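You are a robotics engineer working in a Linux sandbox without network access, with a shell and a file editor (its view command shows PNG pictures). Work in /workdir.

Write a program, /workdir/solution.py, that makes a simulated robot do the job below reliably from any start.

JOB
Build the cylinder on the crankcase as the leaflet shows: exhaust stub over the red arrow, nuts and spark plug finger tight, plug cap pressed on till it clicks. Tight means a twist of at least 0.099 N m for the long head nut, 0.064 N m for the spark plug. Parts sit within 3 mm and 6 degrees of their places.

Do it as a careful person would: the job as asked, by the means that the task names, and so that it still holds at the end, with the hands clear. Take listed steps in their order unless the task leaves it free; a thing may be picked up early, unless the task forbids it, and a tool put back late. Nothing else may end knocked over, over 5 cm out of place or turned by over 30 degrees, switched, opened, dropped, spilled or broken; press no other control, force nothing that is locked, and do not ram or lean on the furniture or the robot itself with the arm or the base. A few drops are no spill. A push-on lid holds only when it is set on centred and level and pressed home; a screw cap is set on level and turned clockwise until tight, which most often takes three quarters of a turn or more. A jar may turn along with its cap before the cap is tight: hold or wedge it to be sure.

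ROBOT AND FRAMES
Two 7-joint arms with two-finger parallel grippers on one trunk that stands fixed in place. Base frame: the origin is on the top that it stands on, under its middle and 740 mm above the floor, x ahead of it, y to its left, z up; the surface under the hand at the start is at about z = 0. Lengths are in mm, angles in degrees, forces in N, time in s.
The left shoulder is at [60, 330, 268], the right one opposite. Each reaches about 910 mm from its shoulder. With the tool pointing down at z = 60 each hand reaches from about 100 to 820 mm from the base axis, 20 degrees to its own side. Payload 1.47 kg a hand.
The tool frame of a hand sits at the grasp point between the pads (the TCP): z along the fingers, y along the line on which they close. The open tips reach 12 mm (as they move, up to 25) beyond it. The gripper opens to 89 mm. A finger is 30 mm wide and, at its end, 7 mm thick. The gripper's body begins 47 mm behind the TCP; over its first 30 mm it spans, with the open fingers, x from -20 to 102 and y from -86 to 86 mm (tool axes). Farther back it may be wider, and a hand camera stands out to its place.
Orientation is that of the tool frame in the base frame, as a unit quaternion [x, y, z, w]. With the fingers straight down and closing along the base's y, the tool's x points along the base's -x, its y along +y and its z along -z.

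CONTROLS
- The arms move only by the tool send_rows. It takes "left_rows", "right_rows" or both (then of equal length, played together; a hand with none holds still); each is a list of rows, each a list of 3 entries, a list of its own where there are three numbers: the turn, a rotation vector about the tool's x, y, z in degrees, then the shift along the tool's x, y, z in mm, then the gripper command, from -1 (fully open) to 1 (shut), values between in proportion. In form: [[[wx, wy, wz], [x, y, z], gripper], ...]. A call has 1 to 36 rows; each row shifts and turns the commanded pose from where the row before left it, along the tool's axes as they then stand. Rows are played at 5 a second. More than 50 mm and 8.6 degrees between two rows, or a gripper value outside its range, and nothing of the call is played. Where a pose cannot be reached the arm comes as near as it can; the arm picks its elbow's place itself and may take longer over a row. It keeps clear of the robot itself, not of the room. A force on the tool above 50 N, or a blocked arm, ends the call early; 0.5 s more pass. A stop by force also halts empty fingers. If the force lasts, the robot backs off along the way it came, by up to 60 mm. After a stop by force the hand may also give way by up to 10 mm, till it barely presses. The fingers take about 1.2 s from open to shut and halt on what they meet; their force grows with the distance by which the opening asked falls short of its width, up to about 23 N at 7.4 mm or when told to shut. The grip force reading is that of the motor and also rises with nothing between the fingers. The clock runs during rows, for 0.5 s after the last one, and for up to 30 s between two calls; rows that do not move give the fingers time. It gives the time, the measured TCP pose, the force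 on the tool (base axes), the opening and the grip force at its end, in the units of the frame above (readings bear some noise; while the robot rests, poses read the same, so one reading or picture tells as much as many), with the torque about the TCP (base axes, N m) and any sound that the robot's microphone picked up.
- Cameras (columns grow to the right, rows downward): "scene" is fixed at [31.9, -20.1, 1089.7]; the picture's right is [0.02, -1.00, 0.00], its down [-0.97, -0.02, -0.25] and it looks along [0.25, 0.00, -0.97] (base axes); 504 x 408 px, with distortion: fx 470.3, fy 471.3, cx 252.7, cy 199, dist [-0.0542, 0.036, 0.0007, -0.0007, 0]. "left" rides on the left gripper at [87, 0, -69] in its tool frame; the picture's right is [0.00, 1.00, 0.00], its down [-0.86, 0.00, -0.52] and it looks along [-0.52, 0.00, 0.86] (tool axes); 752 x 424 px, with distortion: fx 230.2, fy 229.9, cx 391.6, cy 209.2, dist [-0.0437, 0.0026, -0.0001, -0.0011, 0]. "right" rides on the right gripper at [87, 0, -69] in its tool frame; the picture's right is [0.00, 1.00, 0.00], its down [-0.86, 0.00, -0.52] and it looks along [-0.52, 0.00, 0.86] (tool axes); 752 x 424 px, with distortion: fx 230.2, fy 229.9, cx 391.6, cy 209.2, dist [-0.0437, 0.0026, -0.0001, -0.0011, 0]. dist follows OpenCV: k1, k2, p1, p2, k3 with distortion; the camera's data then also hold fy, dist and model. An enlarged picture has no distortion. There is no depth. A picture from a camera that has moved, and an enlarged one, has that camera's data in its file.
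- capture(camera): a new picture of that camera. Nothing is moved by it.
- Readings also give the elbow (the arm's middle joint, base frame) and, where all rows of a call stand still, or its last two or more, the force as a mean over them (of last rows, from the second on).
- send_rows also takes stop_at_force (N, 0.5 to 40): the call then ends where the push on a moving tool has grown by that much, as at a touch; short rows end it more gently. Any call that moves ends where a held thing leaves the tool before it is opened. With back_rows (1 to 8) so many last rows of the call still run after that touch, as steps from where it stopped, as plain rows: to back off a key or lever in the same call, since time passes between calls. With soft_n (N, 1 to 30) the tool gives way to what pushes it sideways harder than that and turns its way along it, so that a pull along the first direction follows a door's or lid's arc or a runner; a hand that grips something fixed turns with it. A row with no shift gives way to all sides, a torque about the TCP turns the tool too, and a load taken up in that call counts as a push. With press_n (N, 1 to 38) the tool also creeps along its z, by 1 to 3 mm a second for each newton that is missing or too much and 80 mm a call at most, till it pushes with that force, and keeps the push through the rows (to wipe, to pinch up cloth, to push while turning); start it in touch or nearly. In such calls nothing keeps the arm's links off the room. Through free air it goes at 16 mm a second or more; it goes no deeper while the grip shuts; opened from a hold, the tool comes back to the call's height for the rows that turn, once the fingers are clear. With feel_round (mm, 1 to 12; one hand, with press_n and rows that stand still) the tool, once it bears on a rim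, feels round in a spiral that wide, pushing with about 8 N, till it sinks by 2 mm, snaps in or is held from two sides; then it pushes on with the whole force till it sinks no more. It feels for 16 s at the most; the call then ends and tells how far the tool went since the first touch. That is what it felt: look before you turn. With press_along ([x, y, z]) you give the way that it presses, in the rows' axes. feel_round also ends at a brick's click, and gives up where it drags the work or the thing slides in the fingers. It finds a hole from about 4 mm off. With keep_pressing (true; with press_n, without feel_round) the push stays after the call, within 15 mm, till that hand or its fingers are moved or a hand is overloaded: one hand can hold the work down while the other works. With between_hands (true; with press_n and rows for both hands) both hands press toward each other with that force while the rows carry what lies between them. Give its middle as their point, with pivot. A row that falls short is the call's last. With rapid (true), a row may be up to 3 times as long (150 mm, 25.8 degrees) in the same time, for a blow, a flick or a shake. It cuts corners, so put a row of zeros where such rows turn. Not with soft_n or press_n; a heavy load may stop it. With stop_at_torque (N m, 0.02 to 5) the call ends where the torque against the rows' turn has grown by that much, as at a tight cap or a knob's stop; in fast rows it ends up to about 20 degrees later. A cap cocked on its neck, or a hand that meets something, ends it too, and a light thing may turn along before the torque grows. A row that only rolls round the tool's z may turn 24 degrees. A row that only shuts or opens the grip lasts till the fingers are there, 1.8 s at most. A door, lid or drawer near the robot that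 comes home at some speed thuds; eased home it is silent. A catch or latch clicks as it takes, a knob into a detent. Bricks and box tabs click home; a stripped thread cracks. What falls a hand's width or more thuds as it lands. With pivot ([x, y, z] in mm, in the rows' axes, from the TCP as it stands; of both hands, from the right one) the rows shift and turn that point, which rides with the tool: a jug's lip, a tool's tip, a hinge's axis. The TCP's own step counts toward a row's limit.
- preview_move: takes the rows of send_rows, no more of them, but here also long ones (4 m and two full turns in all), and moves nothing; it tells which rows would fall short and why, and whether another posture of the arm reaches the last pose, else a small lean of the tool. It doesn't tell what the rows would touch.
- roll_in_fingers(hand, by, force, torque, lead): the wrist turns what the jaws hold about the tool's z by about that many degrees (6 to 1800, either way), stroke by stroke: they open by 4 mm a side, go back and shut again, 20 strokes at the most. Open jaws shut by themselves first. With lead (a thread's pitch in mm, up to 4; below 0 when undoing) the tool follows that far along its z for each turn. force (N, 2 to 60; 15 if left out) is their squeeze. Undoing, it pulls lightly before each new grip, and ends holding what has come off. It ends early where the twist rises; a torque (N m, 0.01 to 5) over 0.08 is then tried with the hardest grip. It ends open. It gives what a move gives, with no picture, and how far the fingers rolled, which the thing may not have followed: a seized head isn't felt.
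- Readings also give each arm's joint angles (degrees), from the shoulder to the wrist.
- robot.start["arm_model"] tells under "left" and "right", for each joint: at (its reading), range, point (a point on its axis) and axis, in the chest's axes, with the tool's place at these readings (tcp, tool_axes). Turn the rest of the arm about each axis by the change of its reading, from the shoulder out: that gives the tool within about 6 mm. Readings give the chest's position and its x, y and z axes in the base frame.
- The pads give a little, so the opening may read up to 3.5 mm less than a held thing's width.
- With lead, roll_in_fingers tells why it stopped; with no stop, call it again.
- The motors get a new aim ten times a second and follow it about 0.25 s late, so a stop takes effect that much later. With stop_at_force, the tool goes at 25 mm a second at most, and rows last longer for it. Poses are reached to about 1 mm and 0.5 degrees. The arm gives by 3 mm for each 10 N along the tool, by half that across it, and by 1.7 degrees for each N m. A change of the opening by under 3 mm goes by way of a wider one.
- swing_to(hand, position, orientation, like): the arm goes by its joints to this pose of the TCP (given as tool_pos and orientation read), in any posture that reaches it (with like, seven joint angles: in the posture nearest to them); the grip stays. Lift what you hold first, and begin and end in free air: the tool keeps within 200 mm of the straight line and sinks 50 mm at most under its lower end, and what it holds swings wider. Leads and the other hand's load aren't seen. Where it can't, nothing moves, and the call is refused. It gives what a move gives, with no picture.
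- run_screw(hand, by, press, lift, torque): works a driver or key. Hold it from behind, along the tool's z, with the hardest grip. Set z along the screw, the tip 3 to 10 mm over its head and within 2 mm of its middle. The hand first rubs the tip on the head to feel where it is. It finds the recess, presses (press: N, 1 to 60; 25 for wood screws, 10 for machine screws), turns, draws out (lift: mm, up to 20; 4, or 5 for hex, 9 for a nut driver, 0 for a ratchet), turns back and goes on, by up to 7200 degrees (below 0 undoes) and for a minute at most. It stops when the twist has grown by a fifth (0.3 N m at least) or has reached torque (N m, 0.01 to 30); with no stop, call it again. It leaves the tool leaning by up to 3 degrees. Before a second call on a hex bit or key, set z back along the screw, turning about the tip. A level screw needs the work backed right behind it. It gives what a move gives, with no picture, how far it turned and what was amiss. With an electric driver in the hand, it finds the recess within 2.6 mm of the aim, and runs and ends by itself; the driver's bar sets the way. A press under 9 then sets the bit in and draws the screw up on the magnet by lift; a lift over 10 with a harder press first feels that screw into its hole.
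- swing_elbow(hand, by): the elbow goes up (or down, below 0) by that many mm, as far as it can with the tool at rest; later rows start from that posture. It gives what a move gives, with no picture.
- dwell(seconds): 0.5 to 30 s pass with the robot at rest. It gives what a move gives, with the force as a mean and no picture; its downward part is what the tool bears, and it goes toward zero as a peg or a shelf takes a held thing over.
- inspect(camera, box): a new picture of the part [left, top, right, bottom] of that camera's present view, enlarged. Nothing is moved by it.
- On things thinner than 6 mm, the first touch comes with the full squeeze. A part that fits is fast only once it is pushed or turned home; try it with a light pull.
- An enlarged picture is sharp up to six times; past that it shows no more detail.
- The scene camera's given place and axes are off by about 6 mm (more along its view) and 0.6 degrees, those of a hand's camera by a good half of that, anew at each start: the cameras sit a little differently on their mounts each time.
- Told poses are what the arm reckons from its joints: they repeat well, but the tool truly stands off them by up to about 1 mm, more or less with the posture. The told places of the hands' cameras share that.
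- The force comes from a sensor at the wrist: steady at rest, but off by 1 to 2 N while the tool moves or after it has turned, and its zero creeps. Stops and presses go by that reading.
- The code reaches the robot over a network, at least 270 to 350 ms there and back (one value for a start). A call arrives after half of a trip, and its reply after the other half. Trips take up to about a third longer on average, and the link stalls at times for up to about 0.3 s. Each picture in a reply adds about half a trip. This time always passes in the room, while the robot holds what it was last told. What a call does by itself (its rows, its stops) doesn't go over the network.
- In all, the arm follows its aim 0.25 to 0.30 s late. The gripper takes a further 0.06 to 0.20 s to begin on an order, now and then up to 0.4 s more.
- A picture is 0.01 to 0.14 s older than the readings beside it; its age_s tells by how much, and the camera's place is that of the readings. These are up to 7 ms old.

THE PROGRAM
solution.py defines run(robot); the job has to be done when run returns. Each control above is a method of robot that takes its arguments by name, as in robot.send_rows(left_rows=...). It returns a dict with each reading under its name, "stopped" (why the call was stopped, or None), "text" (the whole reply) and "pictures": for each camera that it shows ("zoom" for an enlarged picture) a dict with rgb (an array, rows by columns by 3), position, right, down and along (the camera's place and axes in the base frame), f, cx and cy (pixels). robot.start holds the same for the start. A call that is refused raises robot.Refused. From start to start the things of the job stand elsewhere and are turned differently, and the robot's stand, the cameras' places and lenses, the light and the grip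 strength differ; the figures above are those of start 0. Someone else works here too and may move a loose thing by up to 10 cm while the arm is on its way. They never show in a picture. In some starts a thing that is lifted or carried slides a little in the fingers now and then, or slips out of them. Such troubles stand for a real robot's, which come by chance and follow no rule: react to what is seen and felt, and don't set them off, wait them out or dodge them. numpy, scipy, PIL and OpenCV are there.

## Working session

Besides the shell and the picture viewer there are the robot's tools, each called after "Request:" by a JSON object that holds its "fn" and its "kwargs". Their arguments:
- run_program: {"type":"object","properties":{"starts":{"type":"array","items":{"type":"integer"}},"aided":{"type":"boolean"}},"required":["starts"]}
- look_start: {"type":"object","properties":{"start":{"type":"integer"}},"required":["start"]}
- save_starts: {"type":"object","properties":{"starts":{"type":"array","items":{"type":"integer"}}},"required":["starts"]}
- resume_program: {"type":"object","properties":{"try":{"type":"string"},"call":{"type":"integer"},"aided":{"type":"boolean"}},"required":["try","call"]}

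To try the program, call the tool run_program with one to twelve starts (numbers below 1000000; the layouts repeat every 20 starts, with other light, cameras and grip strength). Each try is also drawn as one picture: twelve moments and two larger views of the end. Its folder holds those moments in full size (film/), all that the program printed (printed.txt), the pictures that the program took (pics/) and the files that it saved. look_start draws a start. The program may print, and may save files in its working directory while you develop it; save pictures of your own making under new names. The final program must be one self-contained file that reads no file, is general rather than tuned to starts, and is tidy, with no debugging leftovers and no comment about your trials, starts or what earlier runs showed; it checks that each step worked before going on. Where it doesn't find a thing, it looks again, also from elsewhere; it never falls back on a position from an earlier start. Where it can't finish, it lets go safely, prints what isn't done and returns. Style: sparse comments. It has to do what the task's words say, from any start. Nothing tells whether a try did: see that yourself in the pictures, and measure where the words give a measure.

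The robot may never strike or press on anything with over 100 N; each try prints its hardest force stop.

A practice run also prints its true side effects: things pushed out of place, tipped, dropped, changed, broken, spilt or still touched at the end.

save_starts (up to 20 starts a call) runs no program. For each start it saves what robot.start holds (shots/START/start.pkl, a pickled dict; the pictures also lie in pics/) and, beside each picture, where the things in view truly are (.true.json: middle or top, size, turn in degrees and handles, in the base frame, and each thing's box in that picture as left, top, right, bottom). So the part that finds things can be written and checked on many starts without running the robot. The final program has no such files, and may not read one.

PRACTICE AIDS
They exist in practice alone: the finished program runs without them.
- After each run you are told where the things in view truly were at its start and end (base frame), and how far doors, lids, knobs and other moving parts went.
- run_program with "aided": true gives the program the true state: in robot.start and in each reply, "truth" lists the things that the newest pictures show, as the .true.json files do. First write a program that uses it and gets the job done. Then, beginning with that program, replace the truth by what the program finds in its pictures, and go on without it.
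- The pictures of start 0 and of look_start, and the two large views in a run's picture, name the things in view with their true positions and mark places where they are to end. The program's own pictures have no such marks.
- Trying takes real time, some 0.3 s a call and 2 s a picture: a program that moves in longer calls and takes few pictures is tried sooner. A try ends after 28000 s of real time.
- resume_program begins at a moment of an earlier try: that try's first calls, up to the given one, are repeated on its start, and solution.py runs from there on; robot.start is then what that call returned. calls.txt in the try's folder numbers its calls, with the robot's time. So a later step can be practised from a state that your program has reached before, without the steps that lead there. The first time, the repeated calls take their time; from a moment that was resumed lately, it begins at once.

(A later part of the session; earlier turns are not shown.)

```bash
cd /workdir && sed -n 1,380p src/80_job.py
```

```text
# The job.

PITCH, STROKE, SCRAPE = 1.25, 300, 1.8


class Job:
    def __init__(self, robot):
        self.robot = robot
        self.arms = [Arm(robot, 'left'), Arm(robot, 'right')]
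        self.active, self.scene = self.arms[0], None

    def use(self, arm):
        """One arm works while the other waits, turned to the rear."""
        if arm is not self.active:
            self.rise()
            for mover, T in ((self.active, self.active.beside), (self.active, self.active.behind),
                             (arm, arm.beside), (arm, arm.lookout)):
                mover.swing(T)
            self.active = arm
            self.anchor()

    def anchor(self):
        """The scene takes its place from what the working arm has seen, and its turn from both."""
        cases = [arm.case for arm in self.arms if arm.case is not None]
        if len(cases) == 2:
            self.scene.anchor(placed(between(*cases, 0.5), self.active.case[:3, 3]))

    def rise(self):
        arm = self.active
        if arm.place[2] < 330 and not arm.twisted:
            with suppress(OutOfReach):
                self.follow(arm, hand_down([370, arm.outward * 210, 340], 0))
        if arm.place[2] < 330:
            arm.send(arm.rows([placed(arm.aim, [*arm.place[:2], 340])], 30))

    def regroup(self):
        """Brings the arm back to its usual posture."""
        self.rise()
        self.active.swing(self.active.lookout)

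    def follow(self, arm, goal):
        way = route(self.scene, arm, goal)
        leaning = min(tilt_of(arm.aim), tilt_of(goal)) < 158
        for stage in np.array_split(way, 1 + leaning * len(way) // 8):
            arm.move(*stage)
            arm.raise_elbow()

    def travel(self, arm, goal):
        self.use(arm)
        if not arm.twisted or near(arm.aim, goal, 150, 360):
            with suppress(OutOfReach):
                return self.follow(arm, goal)
        self.regroup()
        return self.follow(arm, goal)

    # Looking.

    def survey(self):
        left, right = self.arms
        right.swing(right.beside)
        right.swing(right.behind)
        left.swing(left.lookout)
        views = []
        for arm in left, right:
            self.use(arm)
            arm.send([arm.row()])
            wide = arm.picture()
            arm.balance = wide.balance = white_balance(wide.rgb)
            self.gauge_camera(arm, self.scene.case if self.scene else self.find_crankcase(arm, wide))
            self.scene = self.scene or Scene(arm.case)
            self.anchor()
            arm.move(*arm.arc(arm.aim, arm.lookout))
            views.append(arm.picture())
            self.scene.leaflet = LEAFLET.at(find_leaflet(views, self.scene.case)).plain()
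            self.scene.scan(views[-1], arm.look)
        self.search(lambda: not any(self.scene.missing(kind) > 0 for kind in STEPS), self.viewpoints()[2:])

    def find_crankcase(self, arm, wide):
        for place in [370, 0, 400], [300, -150, 400], None:
            for point in wide.spots('green', 170, PLATE_TOP, Shape())[:3]:
                guesses = [pose([*point[:2], 0], Z * yaw) for yaw in range(-90, 90, 6)]
                score, T = locate(wide, CRANKCASE, guesses, 64, 4, FLAT, 2)
                T = refine(wide, CRANKCASE, T, FREE)
                if match(wide, CRANKCASE, T) > LIKELY:
                    return pose([*T[:2, 3], 0], Z * heading(T[:3, 0]))
            if place:
                arm.move(hand_down(place, 0))
                wide = arm.picture()
        raise Trouble('the crankcase was not found')

    def gauge_camera(self, arm, case):
        """Looks at the crankcase from three sides, which tells its place and how the camera sits."""
        for turns in (-105, 0, 105), (130, 25, -80), (-130, -25, 80):
            views = []
            for turn in turns:
                T = hand_down(apply(case, 240 * Z), heading(case[:3, 3] - arm.shoulder) + arm.outward * turn)
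                arm.move(*arm.arc(arm.aim, T), T, T)
                views.append(arm.look(apply(case, 105 * Z), 95))
            mount, case, miss = calibrate(views, case)
            if miss < 1.2:
                arm.mount, arm.case = mount, case
                return
        raise Trouble('the views of the crankcase do not agree')

    def relocate(self, arm):
        """The board lies loose, so the crankcase may have been nudged."""
        self.travel(arm, hand_down(apply(arm.case, 280 * Z), heading(arm.case[:3, 3] - arm.shoulder)))
        view, shape = arm.look(apply(arm.case, 105 * Z), 105), PLATE + self.scene.built
        score, T = locate(view, shape, [arm.case @ spin(Z, yaw) for yaw in (0, 3, -3)], 16, 2)
        if score > max(0.3, match(view, shape, arm.case) + 0.1):
            nudge = T @ inv(arm.case)
            for either in self.arms:
                either.case = nudge @ either.case
            self.anchor()

    def viewpoints(self):
        stands = (390, 210, 0), (260, 90, 0), (270, 130, -130), (330, 400, 0), (470, 60, 60)
        arms = sorted(self.arms, key=lambda arm: arm is not self.active)
        views = [[(arm, hand_down([x, arm.outward * y, 400 if k == 0 else 350], arm.outward * facing))
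                  for k, (x, y, facing) in enumerate(stands)] for arm in arms]
        return [views[0][0], views[1][0], *views[0][1:], *views[1][1:]]

    def search(self, found, viewpoints):
        for arm, T in viewpoints:
            if found():
                return
            self.use(arm)
            arm.set_opening(OPEN)
            self.travel(arm, T)
            self.scene.scan(arm.picture(), arm.look)

    def choose(self, kind):
        scene = self.scene
        self.search(lambda: scene.missing(kind) <= 0, self.viewpoints())
        if not scene.loose(kind):
            scene.parts = []
            self.search(lambda: not any(scene.missing(other) > 0 for other in STEPS), self.viewpoints())
        if not scene.loose(kind):
            raise Missing(f'a {kind.name} was not found')
        part = min(scene.loose(kind), key=lambda p: (p.tries, kind.lies(p.pose), norm(p.centre - self.active.place)))
        part.tries += 1
        return part

    def sight(self, arm, part):
        view = arm.look(part.centre, part.kind.radius + 16)
        view.cover += self.scene.engine
        score, T = self.scene.recognise(view, part.kind, part.centre, part.pose)
        if score < part.kind.likely - 0.05:
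            self.scene.parts.remove(part)
            raise Trouble(f'the {part.kind.name} is not where it was seen')
        part.pose = T
        return view, T

    def examine(self, arm, part):
        """Looks at the part from close by, and from a second place where one view leaves doubt."""
        kind, scene = part.kind, self.scene
        view, T = self.sight(arm, part)
        if kind is barrel and stub_shows(view, T) < 0.5:
            self.travel(arm, hand_down([*part.centre[:2], 300], heading(arm.aim[:3, 0])) @ pose(-40 * X))
            _, U = self.sight(arm, part)
            part.pose = min((T @ spin(Z, yaw) for yaw in range(0, 360, 90)), key=lambda V: apart(U, V)[1])
        elif kind.lies(T) or (kind.lying and len(scene.levels(T[:3, 3], 15)) > 1):
            things, hand = scene.things(), np.vstack(hand_points(round(arm.gap), 10))
            sides = [arm.aim @ pose(Y * way) for way in (70, -70, 40, -40)]
            self.travel(arm, max(sides, key=lambda S: things.clearance(apply(S, hand), 40)
                                 - 100 * (free_posture(scene, arm, S) is None) + apart(S, arm.aim)[0] / 2))
            part.pose = scene.triangulated(kind, *zip((view, T), self.sight(arm, part)))

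    def look_over(self, part):
        """Examines the part from above, each time from another side."""
        place = np.r_[part.centre[:2].clip([280, -420], [520, 420]), 0]
        place[2] = self.scene.things().tops(place[:2] + ring(60)).max() + 130
        arm = self.active if self.active.outward * place[1] > -200 else self.arms[place[1] < 0]
        self.use(arm)
        arm.set_opening(OPEN)
        self.travel(arm, hand_down(place, heading(place - arm.shoulder) + 70 * (part.tries % 3 - 1)))
        self.examine(arm, part)

    def gauge_hold(self, arm):
        """Sees how the part sits in the fingers."""
        kind = arm.load.kind
        arm.check_hold()
        view = arm.look(apply(arm.tool @ arm.held, kind.middle), kind.radius + 8)
        T, axes = arm.tool @ arm.held, pointed(arm.tool, -Z)[:3, :3]
        loose = FREE if kind.large else kind.slack((9, 9, 9, 0.001, 9, 9))
        firm = refine(view, kind.shape, T, loose if kind.large else kind.slack(FLAT), 1.5, axes)
        score = match(view, kind.shape, firm)
        fits = [refine(view, kind.shape, firm, loose, 1.5, axes)]
        if score < SURE:
            centre = apply(T, kind.middle)
            swept = [sweep(view, kind.shape, kind.centred(spin(axes[:, 1], tip) @ T, centre), 12, 1.5, axes.T[::2])
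                     for tip in range(-32, 33, 8)]
            swept.sort(key=lambda found: -found[0])
            fits += [refine(view, kind.shape, U, loose, 2, axes) for _, U in swept[:3]]
        slid, U = best_of((match(view, kind.shape, U), U) for U in fits)
        if max(score, slid) > 0.4:
            arm.held = inv(arm.tool) @ (U if slid > score + 0.1 else firm)

    def seen_at(self, arm, kind, seat, play=0):
        """Whether the part shows on its seat, or no more than play above it."""
        goal = arm.case @ seat
        view = arm.look(apply(goal, kind.middle), kind.radius + 12)
        view.cover += self.scene.engine
        slack = kind.slack(FREE if kind.large else (1, 1, 0.001, 0.001, 0.001, 30))
        yaws = range(0, 60, 15) if kind.period == 60 else [0]
        guesses = [goal @ pose(Z * lift, Z * yaw) for yaw in yaws for lift in range(0, play + 1, 2)]
        score, T = locate(view, kind.shape, guesses, 1, 1, slack, 2)
        marks = kind.skin if kind.large else kind.middle[None]
        miss = np.linalg.norm(apply(T, marks) - apply(goal, marks), axis=1).max()
        return score > kind.likely - 0.15 and miss < play + (2.5 if kind.large else 2)

    def check(self, arm, kind, seat, play=0):
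        """Looks at the seat from three sides."""
        place = self.over(kind, seat)
        for turn in -100, 20, 130:
            self.travel(arm, hand_down(place, heading(place - arm.shoulder) + turn))
            if self.seen_at(arm, kind, seat, play):
                return True
        return False

    def over(self, kind, seat):
        top = max(self.scene.top, seat[2, 3] + kind.height)
        return apply(self.scene.case, [*seat[:2, 3], top + 45])

    # Taking and putting down.

    def approach(self, part, seat):
        """Ends over the part, with a grasp planned from a close look."""
        examined, changeover = 0, 14
        for _ in range(10):
            try:
                plan = plan_grasp(self.scene, self.arms, self.active, part, seat, changeover)
            except HemmedIn:
                if examined or seat is None:
                    raise
                self.look_over(part)
                examined = 1
                continue
            arm, hover = plan.arm, plan.way[0]
            if arm is not self.active:
                self.use(arm)
                examined, changeover = 0, 2 * changeover
                continue
            settled = examined > 1 or (examined and near(hover, arm.aim, 100, 50))
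            arm.set_opening(plan.grip.opening)
            if not (settled and near(hover, arm.aim, 6, 4)):
                self.scene.failed.append((arm, plan.way[-1], 80))
                self.travel(arm, hover)
                self.scene.failed.pop()
            if settled:
                return plan
            self.examine(arm, part)
            examined += 1
        raise Trouble(f'no grasp was found for the {part.kind.name}')

    def grasp(self, part, plan):
        kind, arm, grip, (hover, above, T) = part.kind, plan.arm, plan.grip, plan.way
        arm.way_out = above, hover
        self.scene.parts.remove(part)
        went = arm.feel(above, force=4) and arm.feel(shifted(T, arm.lag), force=4)
        if not went and apart(arm.tool, T)[0] > (5.5 if kind.lying else 2.5):
            self.scene.failed += [(either, T, 80) for either in self.arms]
            raise Trouble(f'the fingers met something on their way to the {kind.name}')
        if grip.use == 'scoop':
            # The tips reach farther as they shut, and have to scrape the surface when they get to the part.
            arm.feel(*(shifted(arm.aim, -Z * depth) for depth in range(8)), force=3)
            growth = -T[2, 2] * (tip_reach(grip.width) - tip_reach(grip.opening))
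            arm.send(arm.rows(2 * [shifted(arm.aim, Z * (growth - SCRAPE))]))
        elif went and apart(arm.tool, T)[0] > 1:
            arm.feel(shifted(T, arm.lag), force=4)
        arm.open_to(kind.scoop.asked if grip.use == 'scoop' else 0)
        arm.held = inv(arm.tool) @ part.pose
        arm.held[1] = inv(grip.hand)[1]
        arm.held[:3, :3] = inv(grip.hand)[:3, :3]
        if not (kind.pinch.width if grip.use == 'shift' else grip.width) - 2.6 < arm.gap < grip.width + 2.6:
            self.scene.failed.append((arm, T, 25))
            raise Trouble(f'the fingers missed the {kind.name}')
        arm.load, arm.width = part, arm.gap
        arm.release = min(OPEN, round(arm.gap) + 9 * np.sign(grip.opening - grip.width))
        arm.withdraw()
        arm.check_hold()

    def put_down(self, arm, goal):
        part, T = arm.load, goal @ inv(arm.held)
        hover = way_in(T, arm.release)[0]
        rise = ABOVE_ALL - apply(goal, part.kind.skin)[:, 2].min()
        self.travel(arm, shifted(T, Z * max(rise, hover[2, 3] - T[2, 3])))
        arm.way_out = arm.aim,
        for force in 3, 10:
            if arm.place[2] > T[2, 3] + 6:
                arm.feel(shifted(T, -1.5 * Z), force=force)
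        arm.check_hold()
        level = self.scene.levels(goal[:3, 3], 0.7 * part.kind.girth * part.kind.thin).max()
        part.pose = shifted(goal, Z * (level + rise - ABOVE_ALL))
        if part.kind.reversible and tilt_of(goal) > 150:
            part.pose = part.pose @ pose(2 * part.kind.middle, 180 * X)
        self.scene.parts.append(part)
        arm.load, arm.way_out = None, way_in(arm.aim, arm.release)[1::-1]
        arm.open_to(arm.release)
        arm.withdraw()

    def make_room(self, part):
        """Moves the part's nearest neighbour out of the way."""
        gaps = {other: norm(other.centre - part.centre) - other.kind.girth - other.kind.height
                for other in self.scene.parts if other is not part and not other.kind.thin}
        for other in sorted((other for other in gaps if gaps[other] < 60), key=gaps.get):
            try:
                plan = self.approach(other, None)
            except HemmedIn:
                continue
            self.grasp(other, plan)
            self.put_down(plan.arm, plan.goal)
            return True
        return False

    def take(self, kind, seat):
        """Ends with a part in a hand, held so that it can go on its seat."""
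        part = self.choose(kind)
        for _ in range(6):
            if abs(self.active.joints[2]) > 45:
                self.regroup()
            try:
                plan = self.approach(part, seat)
            except HemmedIn:
                if any(other.tries < part.tries for other in self.scene.loose(kind)):
                    raise
                if self.make_room(part):
                    continue
                self.scene.margin, self.scene.barred = max(-1.5, self.scene.margin - 0.8), []
                raise
            self.grasp(part, plan)
            if plan.grip.use == 'fit':
                return plan.arm, plan.goal
            self.put_down(plan.arm, plan.goal)
        raise Trouble(f'the {kind.name} would not stand')

    def recover(self):
        """Draws the hand back, and puts down what it holds."""
        arm = self.active
        if arm.load and not arm.holding():
            arm.load = None
        if not arm.load and OPEN * (1 - arm.grip) / 2 < max(arm.gap - 1.5, 1):
            arm.open_to(arm.gap + 7)
        if arm.way_out:
            arm.feel(*arm.way_out, force=15)
            arm.way_out = ()
        if arm.load:
            part = arm.load
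            grip = Grip(inv(arm.held), round(arm.width), arm.release, 0, 'shift' if part.kind.lies(part.pose) else 'stand')
            _, goal = spot_for(self.scene, self.scene.things(), arm, part, grip, self.scene.free_spots(part))
            self.put_down(arm, part.pose if goal is None else goal)

    # Fitting.

    def lower(self, arm, goal):
        """Guides the held part down over its studs, or into its hole, and feels round where it catches."""
        kind = arm.load.kind
        mouth, through, end, force = kind.fitting

        def at(height, offset=0):
            return shifted(placed(goal, [*goal[:2, 3], height]), offset) @ inv(arm.held)

        def foot():
            return (arm.tool @ arm.held)[2, 3]

        top = self.scene.top + 20
        self.travel(arm, at(top))
        for reach in 3, 4, 6:
            self.gauge_hold(arm)
            arm.way_out = at(top),
            arm.feel(at(top - 6), at(mouth + 5), force=force)
            offset = arm.lag
            for _ in range(3):
                heights = [z for z in mouth + np.arange(2.4, -3, -0.8) if end < z < foot() + 0.5] + [end]
                went = arm.feel(*(at(z, offset) for z in heights), force=force)
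                arm.check_hold()
                caught = foot()
                if kind is base_gasket and foot() > through:
```

```bash
cd /workdir && sed -n 381,800p src/80_job.py
```

```text
                    offset = arm.lag
                    continue
                if kind in THREADS or not (went or foot() < through):
                    arm.push(4, 3, feel_round=reach)
                    arm.check_hold()
                if foot() < through:
                    return arm.feel(at(foot(), arm.lag), force=force) if kind is base_gasket else None
                if foot() > caught - 2:
                    break
                offset = (arm.aim - at(foot()))[:3, 3]
            arm.withdraw()
        raise Trouble(f'the {kind.name} would not go on')

    def square_gasket(self):
        """Shuts the fingers on the sides of the deck, so that a gasket lying on the dowels drops over them."""
        for turn in 0, 90, 0, 90:
            ways = [(arm, way_in(arm.case @ spin(Z, turn + side) @ pinching([-14, 0, DECK + 4], 0, lean, 80), OPEN))
                    for arm in sorted(self.arms, key=lambda other: other is not self.active)
                    for side in (0, 180) for lean in (50, 58)]
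            grip, things = Grip(None, 80, OPEN, 0, 'square'), self.scene.things(engine=False)
            costs = [risk(self.scene, things, arm, grip, way) + 20 * (arm is not self.active) for arm, way in ways]
            if min(costs) < np.inf:
                arm, (hover, above, T) = ways[np.argmin(costs)]
                self.use(arm)
                arm.set_opening(OPEN)
                self.travel(arm, hover)
                arm.way_out = above, hover
                if arm.feel(above, T, force=4):
                    arm.open_to(0)
                    arm.open_to(OPEN)
                arm.withdraw()
                if self.seen_at(arm, base_gasket, base_gasket.seats[0]):
                    return

    def spin_down(self, arm, kind, goal):
        """Runs the part most of the way down its thread, in long strokes."""
        axis, width = pose(goal[:3, 3]), kind.pinch.width
        first = 60 + (150 - arm.wound) % 60
        arm.move(*(axis @ pose(-Z * share, -Z * first * share) @ inv(axis) @ arm.aim
                   for share in np.linspace(0, 1, int(first / 8) + 2)[1:]))
        arm.load = None
        arm.set_opening(width + 8)
        height = max(goal[2, 3] + THREADS[kind].hold + tip_reach(width), arm.aim[2, 3] - 2)
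        centred = hand_down([*goal[:2, 3], height], heading(arm.aim[:3, 0]))
        rows, back = [arm.row()] + arm.rows([centred], 4), 60 * round((arm.wound + 150) / 60)
        arm.way_out = shifted(centred, 45 * Z),
        for _ in range(THREADS[kind].strokes):
            rows += [arm.row(-Z * back / 13)] * 13
            arm.set_opening(0)
            arm.send(rows + [arm.row()])
            if abs(arm.gap - width) > 2.6:
                raise Trouble(f'the {kind.name} left its thread')
            if not arm.send([arm.row(Z * STROKE / 13, Z * PITCH * STROKE / 360 / 13)] * 13, stop_at_torque=0.09):
                break
            arm.set_opening(width + 8)
            rows, back = [arm.row(), arm.row(shift=-Z * PITCH * STROKE / 360)], STROKE

    def tighten(self, arm, kind):
        """Turns the part until the wrist has felt the full twist twice in a row."""
        felt = 0
        for _ in range(6):
            reply = arm.read(self.robot.roll_in_fingers(hand=arm.side, by=1800, lead=PITCH,
                                                        torque=THREADS[kind].torque))
            arm.aim, arm.way_out = arm.tool, (shifted(arm.tool, 45 * Z),)
            arm.set_opening(arm.gap)
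            felt = felt + 1 if 'torque asked' in (reply['stopped'] or '') else 0
            if felt == 2:
                return
        raise Trouble(f'the {kind.name} did not come tight')

    def clicked(self):
        return any(arm.heard_click for arm in self.arms)

    def press_cap(self, arm):
        """Presses on the cap with the fingertips."""
        arm.open_to(0)
        arm.way_out = arm.aim,
        arm.feel(placed(arm.aim, apply(arm.case @ cap.seats[0], Z * (cap.height + tip_reach(0) - 3))), force=4)
        arm.push(12, 25)
        arm.withdraw()
        arm.open_to(40)

    def fit(self, kind, seat):
        arm, goal = self.take(kind, seat)
        self.lower(arm, goal)
        if kind in THREADS:
            self.spin_down(arm, kind, goal)
            self.tighten(arm, kind)
            return
        for way in 8, 13:
            if kind is cap and not self.clicked():
                arm.send(arm.rows([shifted(arm.aim, -Z * depth) for depth in (way, way, way, 2)], 1.5))
        arm.load = None
        arm.open_to(kind.pinch.openings[-1])

    def resume(self, kind, seat):
        """After a mishap, goes on with a part that has stayed on its guide; tells whether there is one."""
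        self.recover()
        self.regroup()
        self.relocate(self.active)
        self.search(lambda: self.scene.missing(kind) <= 0, self.viewpoints())
        arm = self.active
        if self.scene.missing(kind) <= 0 or not self.check(arm, kind, seat, play=8):
            return False
        if kind in THREADS:
            arm.open_to(kind.pinch.width + 12)
            arm.way_out = arm.aim,
            hold = apply(arm.case @ seat, Z * (THREADS[kind].hold + tip_reach(kind.pinch.width)))
            if not arm.feel(placed(arm.aim, hold), force=5):
                raise Trouble(f'the fingers met something on their way to the {kind.name}')
            self.tighten(arm, kind)
        return True

    def finish(self, kind, seat):
        arm = self.active
        arm.way_out = placed(arm.aim, [*arm.aim[:2, 3], self.over(kind, seat)[2]]),
        arm.withdraw()
        if kind is cap and not self.clicked():
            self.press_cap(arm)
            if not self.clicked():
                raise Trouble('the plug cap did not click')
        if kind is base_gasket and not self.seen_at(arm, kind, seat):
            self.square_gasket()
        if not (self.seen_at(self.active, kind, seat) or self.check(self.active, kind, seat)):
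            raise Trouble(f'the {kind.name} is not on its seat')
        self.scene.add(kind, seat)

    def step(self, kind, seat):
        self.scene.margin = MARGIN
        for arm in self.arms:
            arm.heard_click = False
        for attempt in range(12):
            try:
                if not (attempt and self.resume(kind, seat)):
                    self.fit(kind, seat)
                self.finish(kind, seat)
                return
            except (Trouble, self.robot.Refused) as trouble:
                print(f'{trouble}; trying again')
        raise Trouble(f'the {kind.name} could not be fitted')

    def build(self):
        self.survey()
        for kind in STEPS:
            for seat in kind.seats:
                self.step(kind, seat)


def run(robot):
    job = Job(robot)
    try:
        job.build()
        print('The cylinder is built.')
    except (Trouble, Missing, robot.Refused) as trouble:
        done = job.scene.done if job.scene else []
        rest = [f'{len(kind.seats) - done.count(kind)} x {kind.name}' for kind in STEPS
                if done.count(kind) < len(kind.seats)]
        print(f'Stopped: {trouble}. Not done: {", ".join(rest)}.')
    try:
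        if job.scene:
            job.recover()
            job.rise()
    except (Trouble, robot.Refused) as trouble:
        print(f'The hand could not be drawn back: {trouble}.')
```

```bash
cd /workdir && cat src/60_scene.py src/70_plan.py
```

```text
# What is known of the work place.

SURE, LIKELY = 0.72, 0.5
MARGIN = 0.7


class Scene:
    def __init__(self, case):
        self.room, self.leaflet, self.built = WALL_AND_BINS.at(case).plain(), Shape(), CASTING
        self.parts, self.done, self.failed, self.barred = [], [], [], []
        self.case = self.ground = self.engine = None
        self.margin = MARGIN
        self.anchor(case)

    def anchor(self, case):
        self.case = case
        self.ground = TABLE + (BOARD + PLATE).at(case).plain()
        self.engine = self.built.at(case).plain()

    @property
    def top(self):
        return self.engine.bounds[:, 1, 2].max()

    def missing(self, kind):
        return len(kind.seats) - self.done.count(kind) - len(self.loose(kind))

    def loose(self, kind):
        return [part for part in self.parts if part.kind is kind]

    def things(self, without=None, engine=True):
        fixed = (ROBOT + HOLDERS.at(self.case) + self.room + self.leaflet + (self.engine if engine else Shape())).plain()
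        return sum((part.kind.hull.at(part.pose) for part in self.parts if part is not without), fixed)

    def add(self, kind, seat):
        self.done.append(kind)
        self.built += (kind.shape if kind.large else kind.shape.plain()).at(seat)
        self.anchor(self.case)

    def levels(self, point, radius):
        line = np.arange(-radius, radius + 1, 3)
        return np.unique(self.ground.tops(point[:2] + lattice(line, line).reshape(-1, 2)))

    def free_spots(self, part):
        """Flat places with room round them, the best first; for a thin part, the empty rests."""
        things, spots = self.things(part), []
        if part.kind.thin:
            rests = apply(self.case, [[x, y, RAIL_TOP] for x, y in (GASKET_RESTS if part.kind.large else WASHER_RESTS)])
            return [point for point in rests if things.clearance(point[None], 60) > 0.8 * part.kind.girth]
        for point in apply(self.case, lattice(range(-60, 300, 35), range(-360, 361, 30), [0])).reshape(-1, 3):
            point[2], *steps = self.levels(point, part.kind.girth + 12)
            room = things.clearance(point[None] + 3 * Z, 120) - part.kind.radius
            if room > 12 and not steps and ROBOT.clearance(point[None], 200) == 200:
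                remote = 20 * (point[2] != BOARD_TOP)
                spots.append((abs(norm(point - part.centre) - 150) / 15 + remote - min(room, 45), point))
        chosen = []
        for _, point in sorted(spots, key=lambda spot: spot[0]):
            if all(norm(point - other) > 55 for other in chosen):
                chosen.append(point)
        return chosen[:10]

    def rested(self, view, kind, T):
        """Fits a standing part anew, on the surface that it most likely stands on."""
        free = refine(view, kind.shape, T, kind.slack(UPRIGHT if kind.lying else FREE), 1.5)
        centre = apply(free, kind.middle)
        distance = norm(centre - view.eye)
        if tilt_of(free) < (1 + distance / 200) * (1 if kind.large else 3):
            for level in sorted(self.levels(centre, kind.girth + 12), key=lambda z: abs(z - free[2, 3])):
                point = view.on_level(view.project(centre), level + kind.height / 2)
                close = abs(level - free[2, 3]) < 2 + 0.6 * distance / kind.radius
                if close and level == self.levels(point, kind.girth * 0.7).max():
                    return refine(view, kind.shape, kind.centred(pointed(free), point), kind.slack(FLAT), 1)
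        return free

    def fitted(self, view, kind, guesses, span):
        step = 2.5 if kind.large and span > 10 else 1.5
        shape = FINS if kind is barrel else kind.shape
        slack = kind.slack(FREE if kind.large else FLAT) if tilt_of(guesses[0]) < 35 else FLAT
        _, T = locate(view, shape, guesses, span, step, slack)
        if kind is barrel:
            T = max((T @ spin(Z, yaw) for yaw in range(0, 360, 90)), key=lambda U: stub_shows(view, U))
        if kind.lies(T):
            fits = [refine(view, kind.shape, T @ spin(Z, roll), kind.slack((4, 4, 4, 8, 8, 8)), 2, T[:3, :3])
                    for roll in range(0, kind.period or 1, 20)]
        else:
            fits = [self.rested(view, kind, T)]
        return best_of((match(view, kind.shape, T) * colour_match(view, kind, T), T) for T in fits)

    def triangulated(self, kind, views, poses):
        """The pose that two views agree on, laid on the surface below if it rests flat there."""
        T, U = poses
        if kind.reversible and T[:3, 2] @ U[:3, 2] < 0:
            T = T @ pose(2 * kind.middle, 180 * X)
        foot, centre, top = (crossing(views, [apply(V, k * kind.middle) for V in (T, U)]) for k in range(3))
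        height = kind.height / 2
        if kind.lies(U):
            flat, height = apply(spin(Z, heading(U[:3, 2])) @ spin(Y, kind.lying.tilts[0]), Z), kind.lying.height
            if min(abs(axis[2] - flat[2]) for axis in (unit(top - foot), U[:3, 2])) * kind.height > 4.5:
                return kind.centred(pointed(U, top - foot), centre)
            U = pointed(U, flat)
        level = min(self.levels(centre, 9), key=lambda z: abs(z + height - centre[2]))
        places = [view.on_level(view.project(centre), level + height) for view in views]
        return kind.centred(U, np.mean(places, 0))

    def recognise(self, view, kind, point, guess=None):
        """How well a part of this kind fits the picture near the point, and its pose."""
        best = (0.0, None) if guess is None else self.fitted(view, kind, [guess], 7)
        pixel = view.project(point)
        for turns, height in kind.attitudes():
            if best[0] < SURE:
                level = self.levels(view.on_level(pixel, 5 + height), 0)[0]
                centre = view.on_level(pixel, level + height)
                guesses = [kind.centred(turn, centre) for turn in turns]
                best = best_of([best, self.fitted(view, kind, guesses, 5 + 0.4 * kind.radius)])
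        return best

    def scan(self, wide, look):
        """Notes the missing parts that show in the wide view; look enlarges a place."""
        zooms, tried = [], []
        for kind in 2 * (base_gasket, head_gasket, head, barrel) + 2 * (cap, nut, plug, washer, dowel):
            if self.missing(kind) <= 0:
                continue
            size = 2 * kind.girth if kind.large else 1.5 * kind.girth + 0.2 * kind.height
            spots = wide.spots(kind.cue, size, BOARD_TOP + 0.7 * kind.height, self.things() + PLATE.at(self.case))
            spots = [point for point in spots if abs(point[1] - wide.eye[1]) < 0.68 * wide.eye[2]
                     and not any(other is kind and norm(point - place) < 8 for other, place in tried)]
            for point in spots[:self.missing(kind) + 3]:
                if self.missing(kind) <= 0 or any(norm(point - part.centre) < 10 for part in self.parts):
                    continue
                view = next((view for view in zooms
                             if view.holds(view.project(point), (kind.radius + 8) * view.scale(point))), None)
                if view is None:
                    view = look(point, kind.radius + 25)
                    view.cover += self.engine
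                    zooms.append(view)
                tried.append((kind, point))
                score, T = self.recognise(view, kind, point)
                if score > kind.likely and self.may_rest(kind, apply(T, kind.middle)):
                    self.parts.append(Part(kind, T))

    def may_rest(self, kind, centre):
        on_rail = self.levels(centre, 0)[0] == RAIL_TOP
        return self.things().clearance(centre[None]) > 0 and not (on_rail and kind.lying)


def colour_match(view, kind, T):
    shape, scale, open_view = kind.shape.at(T), view.scale(T[:3, 3]), ~view.mask(view.cover, 4)
    inside = view.mask(shape) & open_view
    around = view.mask(shape, 4 * scale) & ~view.mask(shape, scale) & open_view
    if not inside.any() or not around.any():
        return 0.0
    if kind.cue == 'dark':
        # A shadow is dark too, but has no crisp rim.
        rim = np.vstack(cv2.findContours(np.uint8(inside), cv2.RETR_EXTERNAL, cv2.CHAIN_APPROX_NONE)[0])
        out = unit(rim - rim.mean(0)) * 1.5 * scale
        rise = (sample(view.soft, rim + out) - sample(view.soft, rim - out)).mean(-1)
        return ramp((rise > 22).mean(), 0.4, 0.75)
    cue = view.cues[kind.cue]
    return 1.0 if kind.cue == 'pale' else ramp(cue[inside].mean() - cue[around].mean(), 0.05, 0.25)


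def stub_shows(view, T):
    """Above zero where the barrel's bright stub shows as T has it, below zero where it is lacking."""
    crown = apply(T, lattice(range(-59, -52), range(-6, 7, 2), [41]).reshape(-1, 3))
    shows = view.holds(view.project(crown)) & ~(FINS.at(T) + view.cover).hides(crown, view.eye)
    _, pixels, _, across, _ = view.outline(FINS.plain() + STUB, T)
    if not shows.any() or not len(pixels):
        return 0.0
    beside = crown[shows] + np.array([0, -28, 28])[:, None, None] * T[:3, 1]
    blue = sample(view.cues['paper'], view.project(beside)).mean(1)
    edged = ramp(view.support(pixels, across, view.scale(crown[0])).mean(), 0.15, 0.5)
    return (2 * ramp(blue[0] / blue[1:].max(), 1.15, 1.7) + edged - 1) * ramp(shows.mean(), 0, 0.5)


# Choosing grasps and ways.

ABOVE_ALL = 88.0
Plan = namedtuple('Plan', 'cost arm grip way goal')


def way_in(T, gap):
    """From above all loose things to T: along the fingers, and at last straight down."""
    rise = max(ABOVE_ALL - apply(T, np.vstack(hand_points(gap, 10)))[:, 2].min(), 50)
    steep = -T[2, 2]
    back = (rise - 15) / steep if steep > 0.68 else 45
    return shifted(T, Z * (rise - back * steep)) @ pose(-Z * back), shifted(T, 15 * Z), T


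def free_posture(scene, arm, T, ease=1):
    joints = arm.posture(T, ease)
    tall = MAST + scene.engine + scene.leaflet + scene.room
    return None if joints is None or tall.clearance(arm.limbs(joints), 60) < 55 else joints


def risk(scene, things, arm, grip, way):
    """Zero for a way with room to spare; endless for one that collides or is out of reach."""
    fingers, body = hand_points(grip.opening)
    pads, knuckles = (apply(way[-1], points) for points in hand_points(grip.width))
    floor, bulk = scene.ground.clearance(pads), scene.ground.clearance(knuckles)
    side, strain = min(things.clearance(pads), scene.ground.side_clearance(pads, 6) + 3), 0
    for T in stepped(way[::-1], 18, 90):
        tips = apply(T, fingers)
        side = min(side, things.clearance(tips, 6), scene.ground.side_clearance(tips, 6))
        bulk = min(bulk, things.clearance(apply(T, body)))
        if floor < -0.3 or side < scene.margin or bulk < scene.margin + 1.3:
            return np.inf
    for T in way[0], way[-1]:
        joints = free_posture(scene, arm, T, 0.2)
        if joints is None:
            return np.inf
        strain = max(strain, 60 * (1 - arm.ease(joints)) + 2 * max(0, joints[3] - 164))
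    return 10 * max(0, 1 - floor) + 4 * max(0, 5 - side) + 20 * max(0, 3 - side) + 15 - bulk + strain


def effort(arm, A, B):
    roll = arm.roll(B)
    return abs(roll - arm.roll(A)) / 40 + max(0, abs(roll) - 135) / 5


def seat_for(scene, arm, kind, seat, held, start):
    """The easiest of the turns in which the held part may go on its seat."""
    body, options = hand_points(kind.pinch.width)[1], []
    for yaw in range(0, 360, kind.period if kind.large else 15):
        goal = arm.case @ seat @ spin(Z, yaw)
        T = placed(goal, [*goal[:2, 3], kind.fitting.end]) @ inv(held)
        if kind not in THREADS or arm.roll(T) > -30:
            crowding = 0 if kind.large else 3 * (6 - scene.engine.clearance(apply(T, body), 6))
            options.append((effort(arm, start, T) + crowding, goal, T))
    options.sort(key=lambda option: option[0])
    return next(((cost, goal) for cost, goal, T in options if arm.posture(T, 1) is not None), (np.inf, None))


def can_stand_up(scene, things, arm, kind, T):
    width, point = kind.lying.width, apply(T, kind.lying.station * Z) - 4 * Z
    hand = pinching(point, heading(T[:3, 2]), -30, width, -15)
    return risk(scene, things, arm, Grip(None, width, width + 14, 0, 'stand'), way_in(hand, width + 14)) < 30


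def spot_for(scene, things, arm, part, grip, spots):
    """Where and how to put the part down, so that it can be taken better."""
    best, start = (np.inf, None), part.pose @ grip.hand
    if grip.use == 'shift':
        attitude = part.pose
    else:
        attitude = spin(X, 180 * (grip.hand[2, 2] > 0))
    attitude = part.kind.centred(attitude, 0)
    foot = apply(attitude, part.kind.shape.corners())[:, 2].min()
    pads, body = (apply(attitude @ grip.hand, points)[:, 2].min() for points in hand_points(grip.width))
    drop = 1 if part.kind.thin else max(0, foot - pads + 1, foot - body + 5)
    if drop > (12 if part.kind.reversible else 3) or (not part.kind.reversible and attitude[2, 2] < -0.9):
        return best
    for rank, spot in enumerate(spots):
        goals = [placed(scene.case, spot + Z * (drop - foot)) @ spin(Z, yaw) @ attitude
                 for yaw in range(0, 360, 90 if part.kind.period == 90 else 30)]
        if grip.use == 'shift':
            costs = [abs(wrap(heading(T[:3, 2]) - heading(spot - arm.shoulder))) / 5 for T in goals]
        else:
            costs = [effort(arm, start, T @ grip.hand) for T in goals]
        for k in np.argsort(costs):
            cost = costs[k] + rank + drop
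            if cost < best[0]:
                cost += risk(scene, things, arm, grip, way_in(goals[k] @ grip.hand, grip.opening)) / 2
            if cost < best[0] and (grip.use != 'shift' or can_stand_up(scene, things, arm, part.kind, goals[k])):
                best = cost, goals[k]
        if best[0] < np.inf:
            break
    return best


def plan_grasp(scene, arms, active, part, seat, changeover):
    """The best way to take the part, for its seat or, without one, to a free place."""
    things, options, places = scene.things(part), [], {}
    for grip in part.kind.grips(part.pose):
        T = part.pose @ grip.hand
        for arm in arms:
            cost = effort(arm, arm.aim, T) if arm is active else effort(arm, arm.lookout, T) + changeover
            cost += max(0, -arm.outward * T[1, 3] - 120) / 8
            cost += sum(penalty for tried, U, penalty in scene.failed if tried is arm and near(T, U, 15, 20))
            options.append((cost + grip.cost, arm, grip, T))
    best, spots = Plan(np.inf, *[None] * 4), None
    for cost, arm, grip, T in sorted(options, key=lambda option: option[0]):
        if cost + (5 if grip.use == 'fit' else 15) >= best.cost:
            continue
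        barred = [U for tried, U in scene.barred if tried is arm and norm((T - U)[:3, 3]) < 30]
        if any(near(T, U, 3, 4) for U in barred):
            continue
        way = way_in(T, grip.opening)
        cost += risk(scene, things, arm, grip, way) + min(40, 5 * len(barred))
        if cost >= best.cost:
            continue
        if grip.use == 'fit' and seat is not None:
            more, goal = seat_for(scene, arm, part.kind, seat, inv(grip.hand), T)
        else:
            key = arm.side, grip.use, round(grip.hand[2, 2], 2), round(abs(grip.hand[2, 3] - part.kind.height / 2))
            if places.get(key) == np.inf:
                continue
            spots = spots or scene.free_spots(part)
            more, goal = spot_for(scene, things, arm, part, grip, spots)
            places[key] = more
        if cost + more < best.cost:
            cramped = ROBOT.clearance(apply(T, [0 * Z, -WRIST * Z]), 130) < 130
            if cramped and arm is active and not arm.reaches(way, grip.opening):
                scene.barred.append((arm, T))
            else:
                best = Plan(cost + more, arm, grip, way, goal)
    if best.arm is None:
        raise HemmedIn(f'no hand can get at the {part.kind.name}')
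    return best


def route(scene, arm, goal):
    """The lowest clear way from where the hand is to the goal."""
    things = scene.things()
    points = np.vstack(hand_points(round(arm.gap), 10) + hand_points(round(OPEN * (1 - arm.grip) / 2), 10))
    if arm.load:
        points = np.vstack([points, apply(arm.held, arm.load.kind.skin)])
    ends = [(T[:3, 3], things.clearance(apply(T, points))) for T in (arm.aim, goal)]

    def raised(T, floor, pull):
        inward = unit([330 - T[0, 3], arm.outward * 100 - T[1, 3], 0])
        return shifted(T, Z * max(0, floor - apply(T, points)[:, 2].min()) + pull * inward)

    def shortfall(T):
        need = min(15, *(room - 1 + 0.1 * norm(T[:3, 3] - place) for place, room in ends))
        return need - things.clearance(apply(T, points))

    fallback = 9, None
    for pulls in (0, 0), (0, 90), (90, 0), (90, 90), (170, 170):
        for floor in ABOVE_ALL, 140, scene.top + 20, 270:
            arc = arm.arc(raised(arm.aim, floor, pulls[0]), raised(goal, floor, pulls[1]))
            arc = [raised(T, floor - 3, 0) for T in arc]
            worst = 0
            for T in stepped([arm.aim, *arc, goal], 23, 9):
                worst = max(worst, shortfall(T))
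                if worst >= fallback[0]:
                    break
            if worst < fallback[0] and all(free_posture(scene, arm, T, 0) is not None for T in arc[::3] + arc[-1:]):
                fallback = worst, [arc[0], *arc, arc[-1], goal]
                if worst <= 0:
                    return fallback[1]
    if fallback[1] is None:
        raise Trouble(f'there is no clear way for the {arm.side} arm')
    return fallback[1]
```

```bash
cd /workdir && cat src/30_vision.py
```

```text
# Pictures, and fitting shapes to their edges.

class View:
    def __init__(self, picture, mount, cover, balance):
        self.rgb, self.balance = picture['rgb'].astype(np.float32), balance
        self.f, self.centre = picture['f'], np.array([picture['cx'], picture['cy']])
        self.told = camera_pose(picture)
        self.camera = self.told @ mount
        self.cover = cover
        self.soft = cv2.GaussianBlur(np.sqrt(self.rgb + 12) * 20, (0, 0), 0.9)
        self.layers = {}

    @property
    def eye(self):
        return self.camera[:3, 3]

    def project(self, points):
        local = (points - self.eye) @ self.camera[:3, :3]
        return self.f * local[..., :2] / np.maximum(local[..., 2:], 1) + self.centre

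    def ray(self, pixels):
        flat = (np.asarray(pixels, float) - self.centre) / self.f
        return unit(flat @ self.camera[:3, :2].T + self.camera[:3, 2])

    def on_level(self, pixels, height):
        ray = self.ray(pixels)
        return self.eye + ray * (height - self.eye[2]) / np.minimum(ray[..., 2:], -0.01)

    def scale(self, point):
        return self.f / max((point - self.eye) @ self.camera[:3, 2], 1)

    def holds(self, pixels, margin=4):
        return ((pixels > margin) & (pixels < np.array(self.rgb.shape[1::-1]) - margin)).all(-1)

    @cached_property
    def cues(self):
        r, g, b = cv2.GaussianBlur(np.float32(self.rgb * self.balance + 3), (0, 0), 0.8).transpose(2, 0, 1)
        usual_r, usual_b = (cv2.medianBlur(np.uint8(c.clip(1, 255)), 61) for c in (r, b))
        glare = ramp(self.rgb[..., 1], 225, 245) * ramp(self.rgb[..., 1] - self.rgb[..., 2], 30, 50)
        return {'red': ramp(g / r, 0.6, 0.45) * ramp(b / g, 0.6, 0.75) * ramp(r, 25, 45),
                'copper': ramp(g / r, 0.68, 0.6) * ramp(b / g, 0.78, 0.68) * ramp(r, 60, 100),
                'brass': (ramp((b - 1.5 * g) / r, -0.755, -0.855) * ramp(g / r, 1.1, 1.0)
                          * ramp(b / g, 0.85, 0.7) * ramp(r, 25, 45)).clip(glare),
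                'green': ramp(g / r, 1.0, 1.12) * ramp(g, 20, 35),
                'dark': ramp(np.maximum(r, g) / usual_r, 0.65, 0.4),
                'pale': ramp(b / r, 0.65, 0.8) * ramp(g / r, 1.25, 1.1) * ramp(b / usual_b, 1.15, 1.5),
                'paper': b / 255}

    def mask(self, shape, margin=0):
        mask = np.zeros(self.rgb.shape[:2], np.uint8)
        for corners, _, _ in shape.solids:
            if ((corners - self.eye) @ self.camera[:3, 2]).min() > 5:
                cv2.fillConvexPoly(mask, cv2.convexHull(np.int32(self.project(corners).round())), 1)
        return cv2.dilate(mask, np.ones((2 * int(margin) + 1,) * 2, np.uint8)) > 0

    def spots(self, cue, size, height, known):
        """Places at that height where a patch of the cue stands alone, the clearest first."""
        grid = lattice(np.arange(0, 680, 2), np.arange(-640, 640, 2), [height])[:, :, 0]
        pixels = self.project(grid)
        plan = sample(self.cues[cue] * ~self.mask(known + self.cover, 3), pixels) * self.holds(pixels)
        sigma = size / 6
        response = cv2.GaussianBlur(plan, (0, 0), sigma) - (1.8 if size < 50 else 1.1) * cv2.GaussianBlur(plan, (0, 0), 2.5 * sigma)
        window = np.ones((2 * int(2 * sigma) + 1,) * 2)
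        peaks = (response == cv2.dilate(response, window)) & (response > 0.015)
        return grid[peaks][np.argsort(-response[peaks])]

    @cached_property
    def directions(self):
        """Edge directions as doubled angles, of even strength."""
        gy, gx = np.gradient(self.soft, axis=(0, 1))
        xx, yy, xy = (gx * gx).sum(2), (gy * gy).sum(2), (gx * gy).sum(2)
        return cv2.GaussianBlur(np.dstack([xx - yy, 2 * xy]) / (xx + yy + 30)[..., None], (0, 0), 1)

    def support(self, pixels, across, spread):
        """How clear an edge of the right direction lies within spread of each pixel."""
        spread = max(1, round(spread))
        if spread not in self.layers:
            disc = cv2.getStructuringElement(cv2.MORPH_ELLIPSE, (2 * spread - 1,) * 2)
            layers = [np.float32(ramp(self.directions @ way, 0.25, 0.85)) for way in ring(1, 8)]
            self.layers[spread] = np.stack([cv2.GaussianBlur(cv2.dilate(layer, disc), (0, 0), 0.3 + spread / 3)
                                            for layer in layers])
        layer = np.round(np.arctan2(across[:, 1], across[:, 0]) * 8 / np.pi).astype(int) % 8
        inside = self.holds(pixels, 1)
        column, row = np.moveaxis(np.int32(pixels + 0.5), -1, 0) * inside
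        return self.layers[spread][layer, row, column] * inside

    def outline(self, shape, T):
        step = 2.0 ** round(np.log2(5 / self.scale(T[:3, 3])))
        points, tangents = shape.outline(apply(inv(T), self.eye), step)
        points, tangents = apply(T, points), tangents @ T[:3, :3].T
        seen_length = np.linalg.norm(np.cross(tangents, unit(points - self.eye)), axis=1).cumsum()
        even = np.diff(np.floor(seen_length), prepend=0) > 0
        points, tangents = points[even], tangents[even]
        shows = self.holds(self.project(points))
        shows[shows] = ~self.cover.hides(points[shows], self.eye)
        points, tangents = points[shows], tangents[shows]
        pixels = self.project(points)
        along = unit(self.project(points + 0.1 * tangents) - pixels)
        return points, pixels, along, along[:, ::-1] * [1, -1], shows.sum() / max(len(shows), 1)

    def edge_offsets(self, pixels, along, across, reach):
        """For each pixel, the way across to the likeliest edge, and whether there is one."""
        s = np.arange(-reach - 2, reach + 3)
        grid = pixels[:, None] + across[:, None] * s[:, None]
        strip = sum(sample(self.soft, grid + along[:, None] * t) for t in (-2, -1, 0, 1, 2)) / 5
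        slope = np.linalg.norm(strip[:, 2:] - strip[:, :-2], axis=2) / 2
        before, here, after = slope[:, :-2], slope[:, 1:-1], slope[:, 2:]
        peak = (here >= before) & (here > after) & (here > 2.5)
        merit = peak * here / (here + 10) * np.exp(-(s[2:-2] / reach) ** 2)
        best = np.arange(len(pixels)), merit.argmax(1)
        bend = np.minimum(before + after - 2 * here, -1e-6)[best]
        return s[2:-2][best[1]] + np.clip((before - after)[best] / (2 * bend), -1, 1), peak[best]


def camera_pose(picture):
    T = pose(picture['position'])
    axes = np.array([picture['right'], picture['down'], picture['along']]).T
    T[:3, :3] = Rotation.from_matrix(axes).as_matrix()
    return T


def white_balance(rgb):
    r, g, b = rgb.transpose(2, 0, 1)
    wood = (b < 0.75 * r) & (b > 0.45 * g) & (g > 0.65 * r) & (g < r)
    return np.array([150, 118, 78]) / np.median(rgb[wood], 0) if wood.any() else np.ones(3)


def sample(image, pixels):
    return cv2.remap(image, pixels.astype(np.float32), None, cv2.INTER_LINEAR,
                     borderMode=cv2.BORDER_REPLICATE)


FLAT = (50, 50, 0.001, 0.001, 0.001, 30)
UPRIGHT = (50, 50, 50, 0.001, 0.001, 30)
FREE = (50, 50, 50, 30, 30, 30)


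def refine(view, shape, T, slack=FLAT, reach=2.5, axes=np.eye(3), prior=None):
    """Fits the pose to edges within reach; slack is its freedom along and about the axes."""
    prior = T if prior is None else prior
    stiffness = np.kron(np.eye(2), axes.T) / np.array(slack)[:, None]
    widest = max(3, reach * view.scale(T[:3, 3]))
    for width in np.r_[np.geomspace(widest, 3, 6), 3]:
        points, pixels, along, across, _ = view.outline(shape, T)
        if len(points) < 10:
            break
        offsets, found = view.edge_offsets(pixels, along, across, int(width))
        edge = pixels + across * offsets[:, None]
        plane = unit(np.cross(view.ray(edge), view.ray(edge + along)))
        plane *= view.f / np.linalg.norm(points - view.eye, axis=1)[:, None]
        local = apply(inv(T), points)
        for spread in (width, width / 2, width / 4):
            points = apply(T, local)
            miss = ((points - view.eye) * plane).sum(1)
            weight = found / np.sqrt(1 + (miss / spread) ** 2) / (1 + width / 2)
            J = np.c_[plane, np.radians(np.cross(points - T[:3, 3], plane))]
            drift = np.r_[(T - prior)[:3, 3], turn_of(T @ inv(prior))]
            step = -np.linalg.lstsq(np.vstack([J * weight[:, None], stiffness]),
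                                    np.r_[miss * weight, stiffness @ drift], rcond=None)[0]
            T = placed(pose(turn=step[3:]) @ T, T[:3, 3] + step[:3])
    return T


def match(view, shape, T):
    """The share of the shape's edges that the picture bears out."""
    points, pixels, along, across, shown = view.outline(shape, T)
    if len(points) < 15:
        return 0.0
    offsets, found = view.edge_offsets(pixels, along, across, 4)
    c, s = sample(view.directions, pixels[None])[0].T
    aligned = c * (across[:, 0] ** 2 - across[:, 1] ** 2) + 2 * s * across.prod(1) > 0.7 * np.hypot(c, s)
    close = np.abs(offsets) < 1.0 + 0.08 * view.scale(T[:3, 3])
    return float((found & close & aligned).mean() * min(1, shown / 0.3))


def sweep(view, shape, T, span, step, axes=(X, Y)):
    """The best place for the shape on a grid round T, with its score."""
    points, _, _, across, shown = view.outline(shape, T)
    if len(points) < 10:
        return 0.0, T
    keep = np.unique(np.linspace(0, len(points) - 1, 250).astype(int))
    points, across = points[keep], across[keep]
    line = np.arange(-int(span / step), int(span / step) + 1) * step
    moves = (line[:, None, None] * axes[0] + line[None, :, None] * axes[1]).reshape(-1, 3)
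    support = view.support(view.project(points + moves[:, None]), across, 0.6 * step * view.scale(T[:3, 3]))
    score = support.mean(1) * min(1, shown / 0.3)
    return float(score.max()), shifted(T, moves[score.argmax()])


def locate(view, shape, guesses, span, step, slack=FLAT, tries=3):
    swept = sorted((sweep(view, shape, T, span, step) for T in guesses), key=lambda found: -found[0])
    fits = [refine(view, shape, T, slack, 1.5 * step) for _, T in swept[:tries]]
    return best_of((match(view, shape, T), T) for T in fits)


def crossing(views, points):
    """Where the views' lines of sight to their points meet."""
    rays = [unit(point - view.eye) for view, point in zip(views, points)]
    across = [np.eye(3) - np.outer(ray, ray) for ray in rays]
    return np.linalg.solve(sum(across), sum(A @ view.eye for A, view in zip(across, views)))


def find_leaflet(views, case):
    """The pose of the middle of the leaflet's lower edge, from its pale margin."""
    slope = np.array([0.5, 0, 0.866])
    rim = [(y * Y, slope) for y in range(-200, 201, 10)]
    rim += [(side * 210 * Y + up * slope, -side * Y) for side in (1, -1) for up in range(4, 50, 5)]
    inside, outside = (np.array([7 * Z + point + way * inward for point, inward in rim]) for way in (3, -4))

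    def contrast(T):
        total = 0
        for view in views:
            pixels = view.project(apply(T, [inside, outside]))
            paper, table = sample(view.cues['paper'], pixels)
            total += np.clip(paper - table, -0.2, 0.2) @ view.holds(pixels).all(0)
        return total

    T = pose(case[:3, 3] + 230 * X)
    for lines in ((range(-110, 120, 4), [0], range(-12, 13, 2)), ([0], range(-250, 251, 4), [0]),
                  (range(-4, 5, 2), range(-6, 7, 3), np.arange(-1.5, 2, 0.5))):
        tries = [T @ pose([x, y, 0], Z * yaw) for x, y, yaw in lattice(*lines).reshape(-1, 3)]
        T = max(tries, key=contrast)
    return T


def reconcile(views, fits):
    """The camera's seat on its mount and the crankcase's pose that make the fits agree."""
    marks = np.vstack([np.c_[STUDS, np.full(4, STUD_TOP)], np.c_[2 * STUDS, np.full(4, PLATE_TOP)]])
    seen = [apply(inv(view.camera) @ T, marks) for view, T in zip(views, fits)]

    def unpack(x):
        return pose(x[:3], x[3:6]), pose([x[6], x[7], 0], Z * x[8])

    def misses(x):
        mount, case = unpack(x)
        gaps = [apply(view.told @ mount, local) - apply(case, marks + 0.9 * Z) for view, local in zip(views, seen)]
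        return np.r_[np.ravel(gaps), x[:3] / 8, x[3:6]]

    result = least_squares(misses, np.r_[np.zeros(6), fits[0][:2, 3], heading(fits[0][:3, 0])])
    return *unpack(result.x), np.abs(result.fun[:-6]).max()


def calibrate(views, case):
    def redness(T):
        arrow = apply(T, [[[*ARROW.mean(0), PLATE_TOP]]])
        return sum(sample(view.cues['red'], view.project(arrow)).item() for view in views)

    for span, step, depths in (16, 2, range(-8, 9, 4)), (4, 1, (-3, 0, 3)), (2, 0.5, (-1.5, 0, 1.5)):
        guesses = [shifted(case, Z * depth) for depth in depths]
        mount, case, miss = reconcile(views, [locate(view, CRANKCASE, guesses, span, step, FREE)[1] for view in views])
        for view in views:
            view.camera = view.told @ mount
        case = max((case @ spin(Z, yaw) for yaw in range(0, 360, 90)), key=redness)
    return mount, case, miss
```

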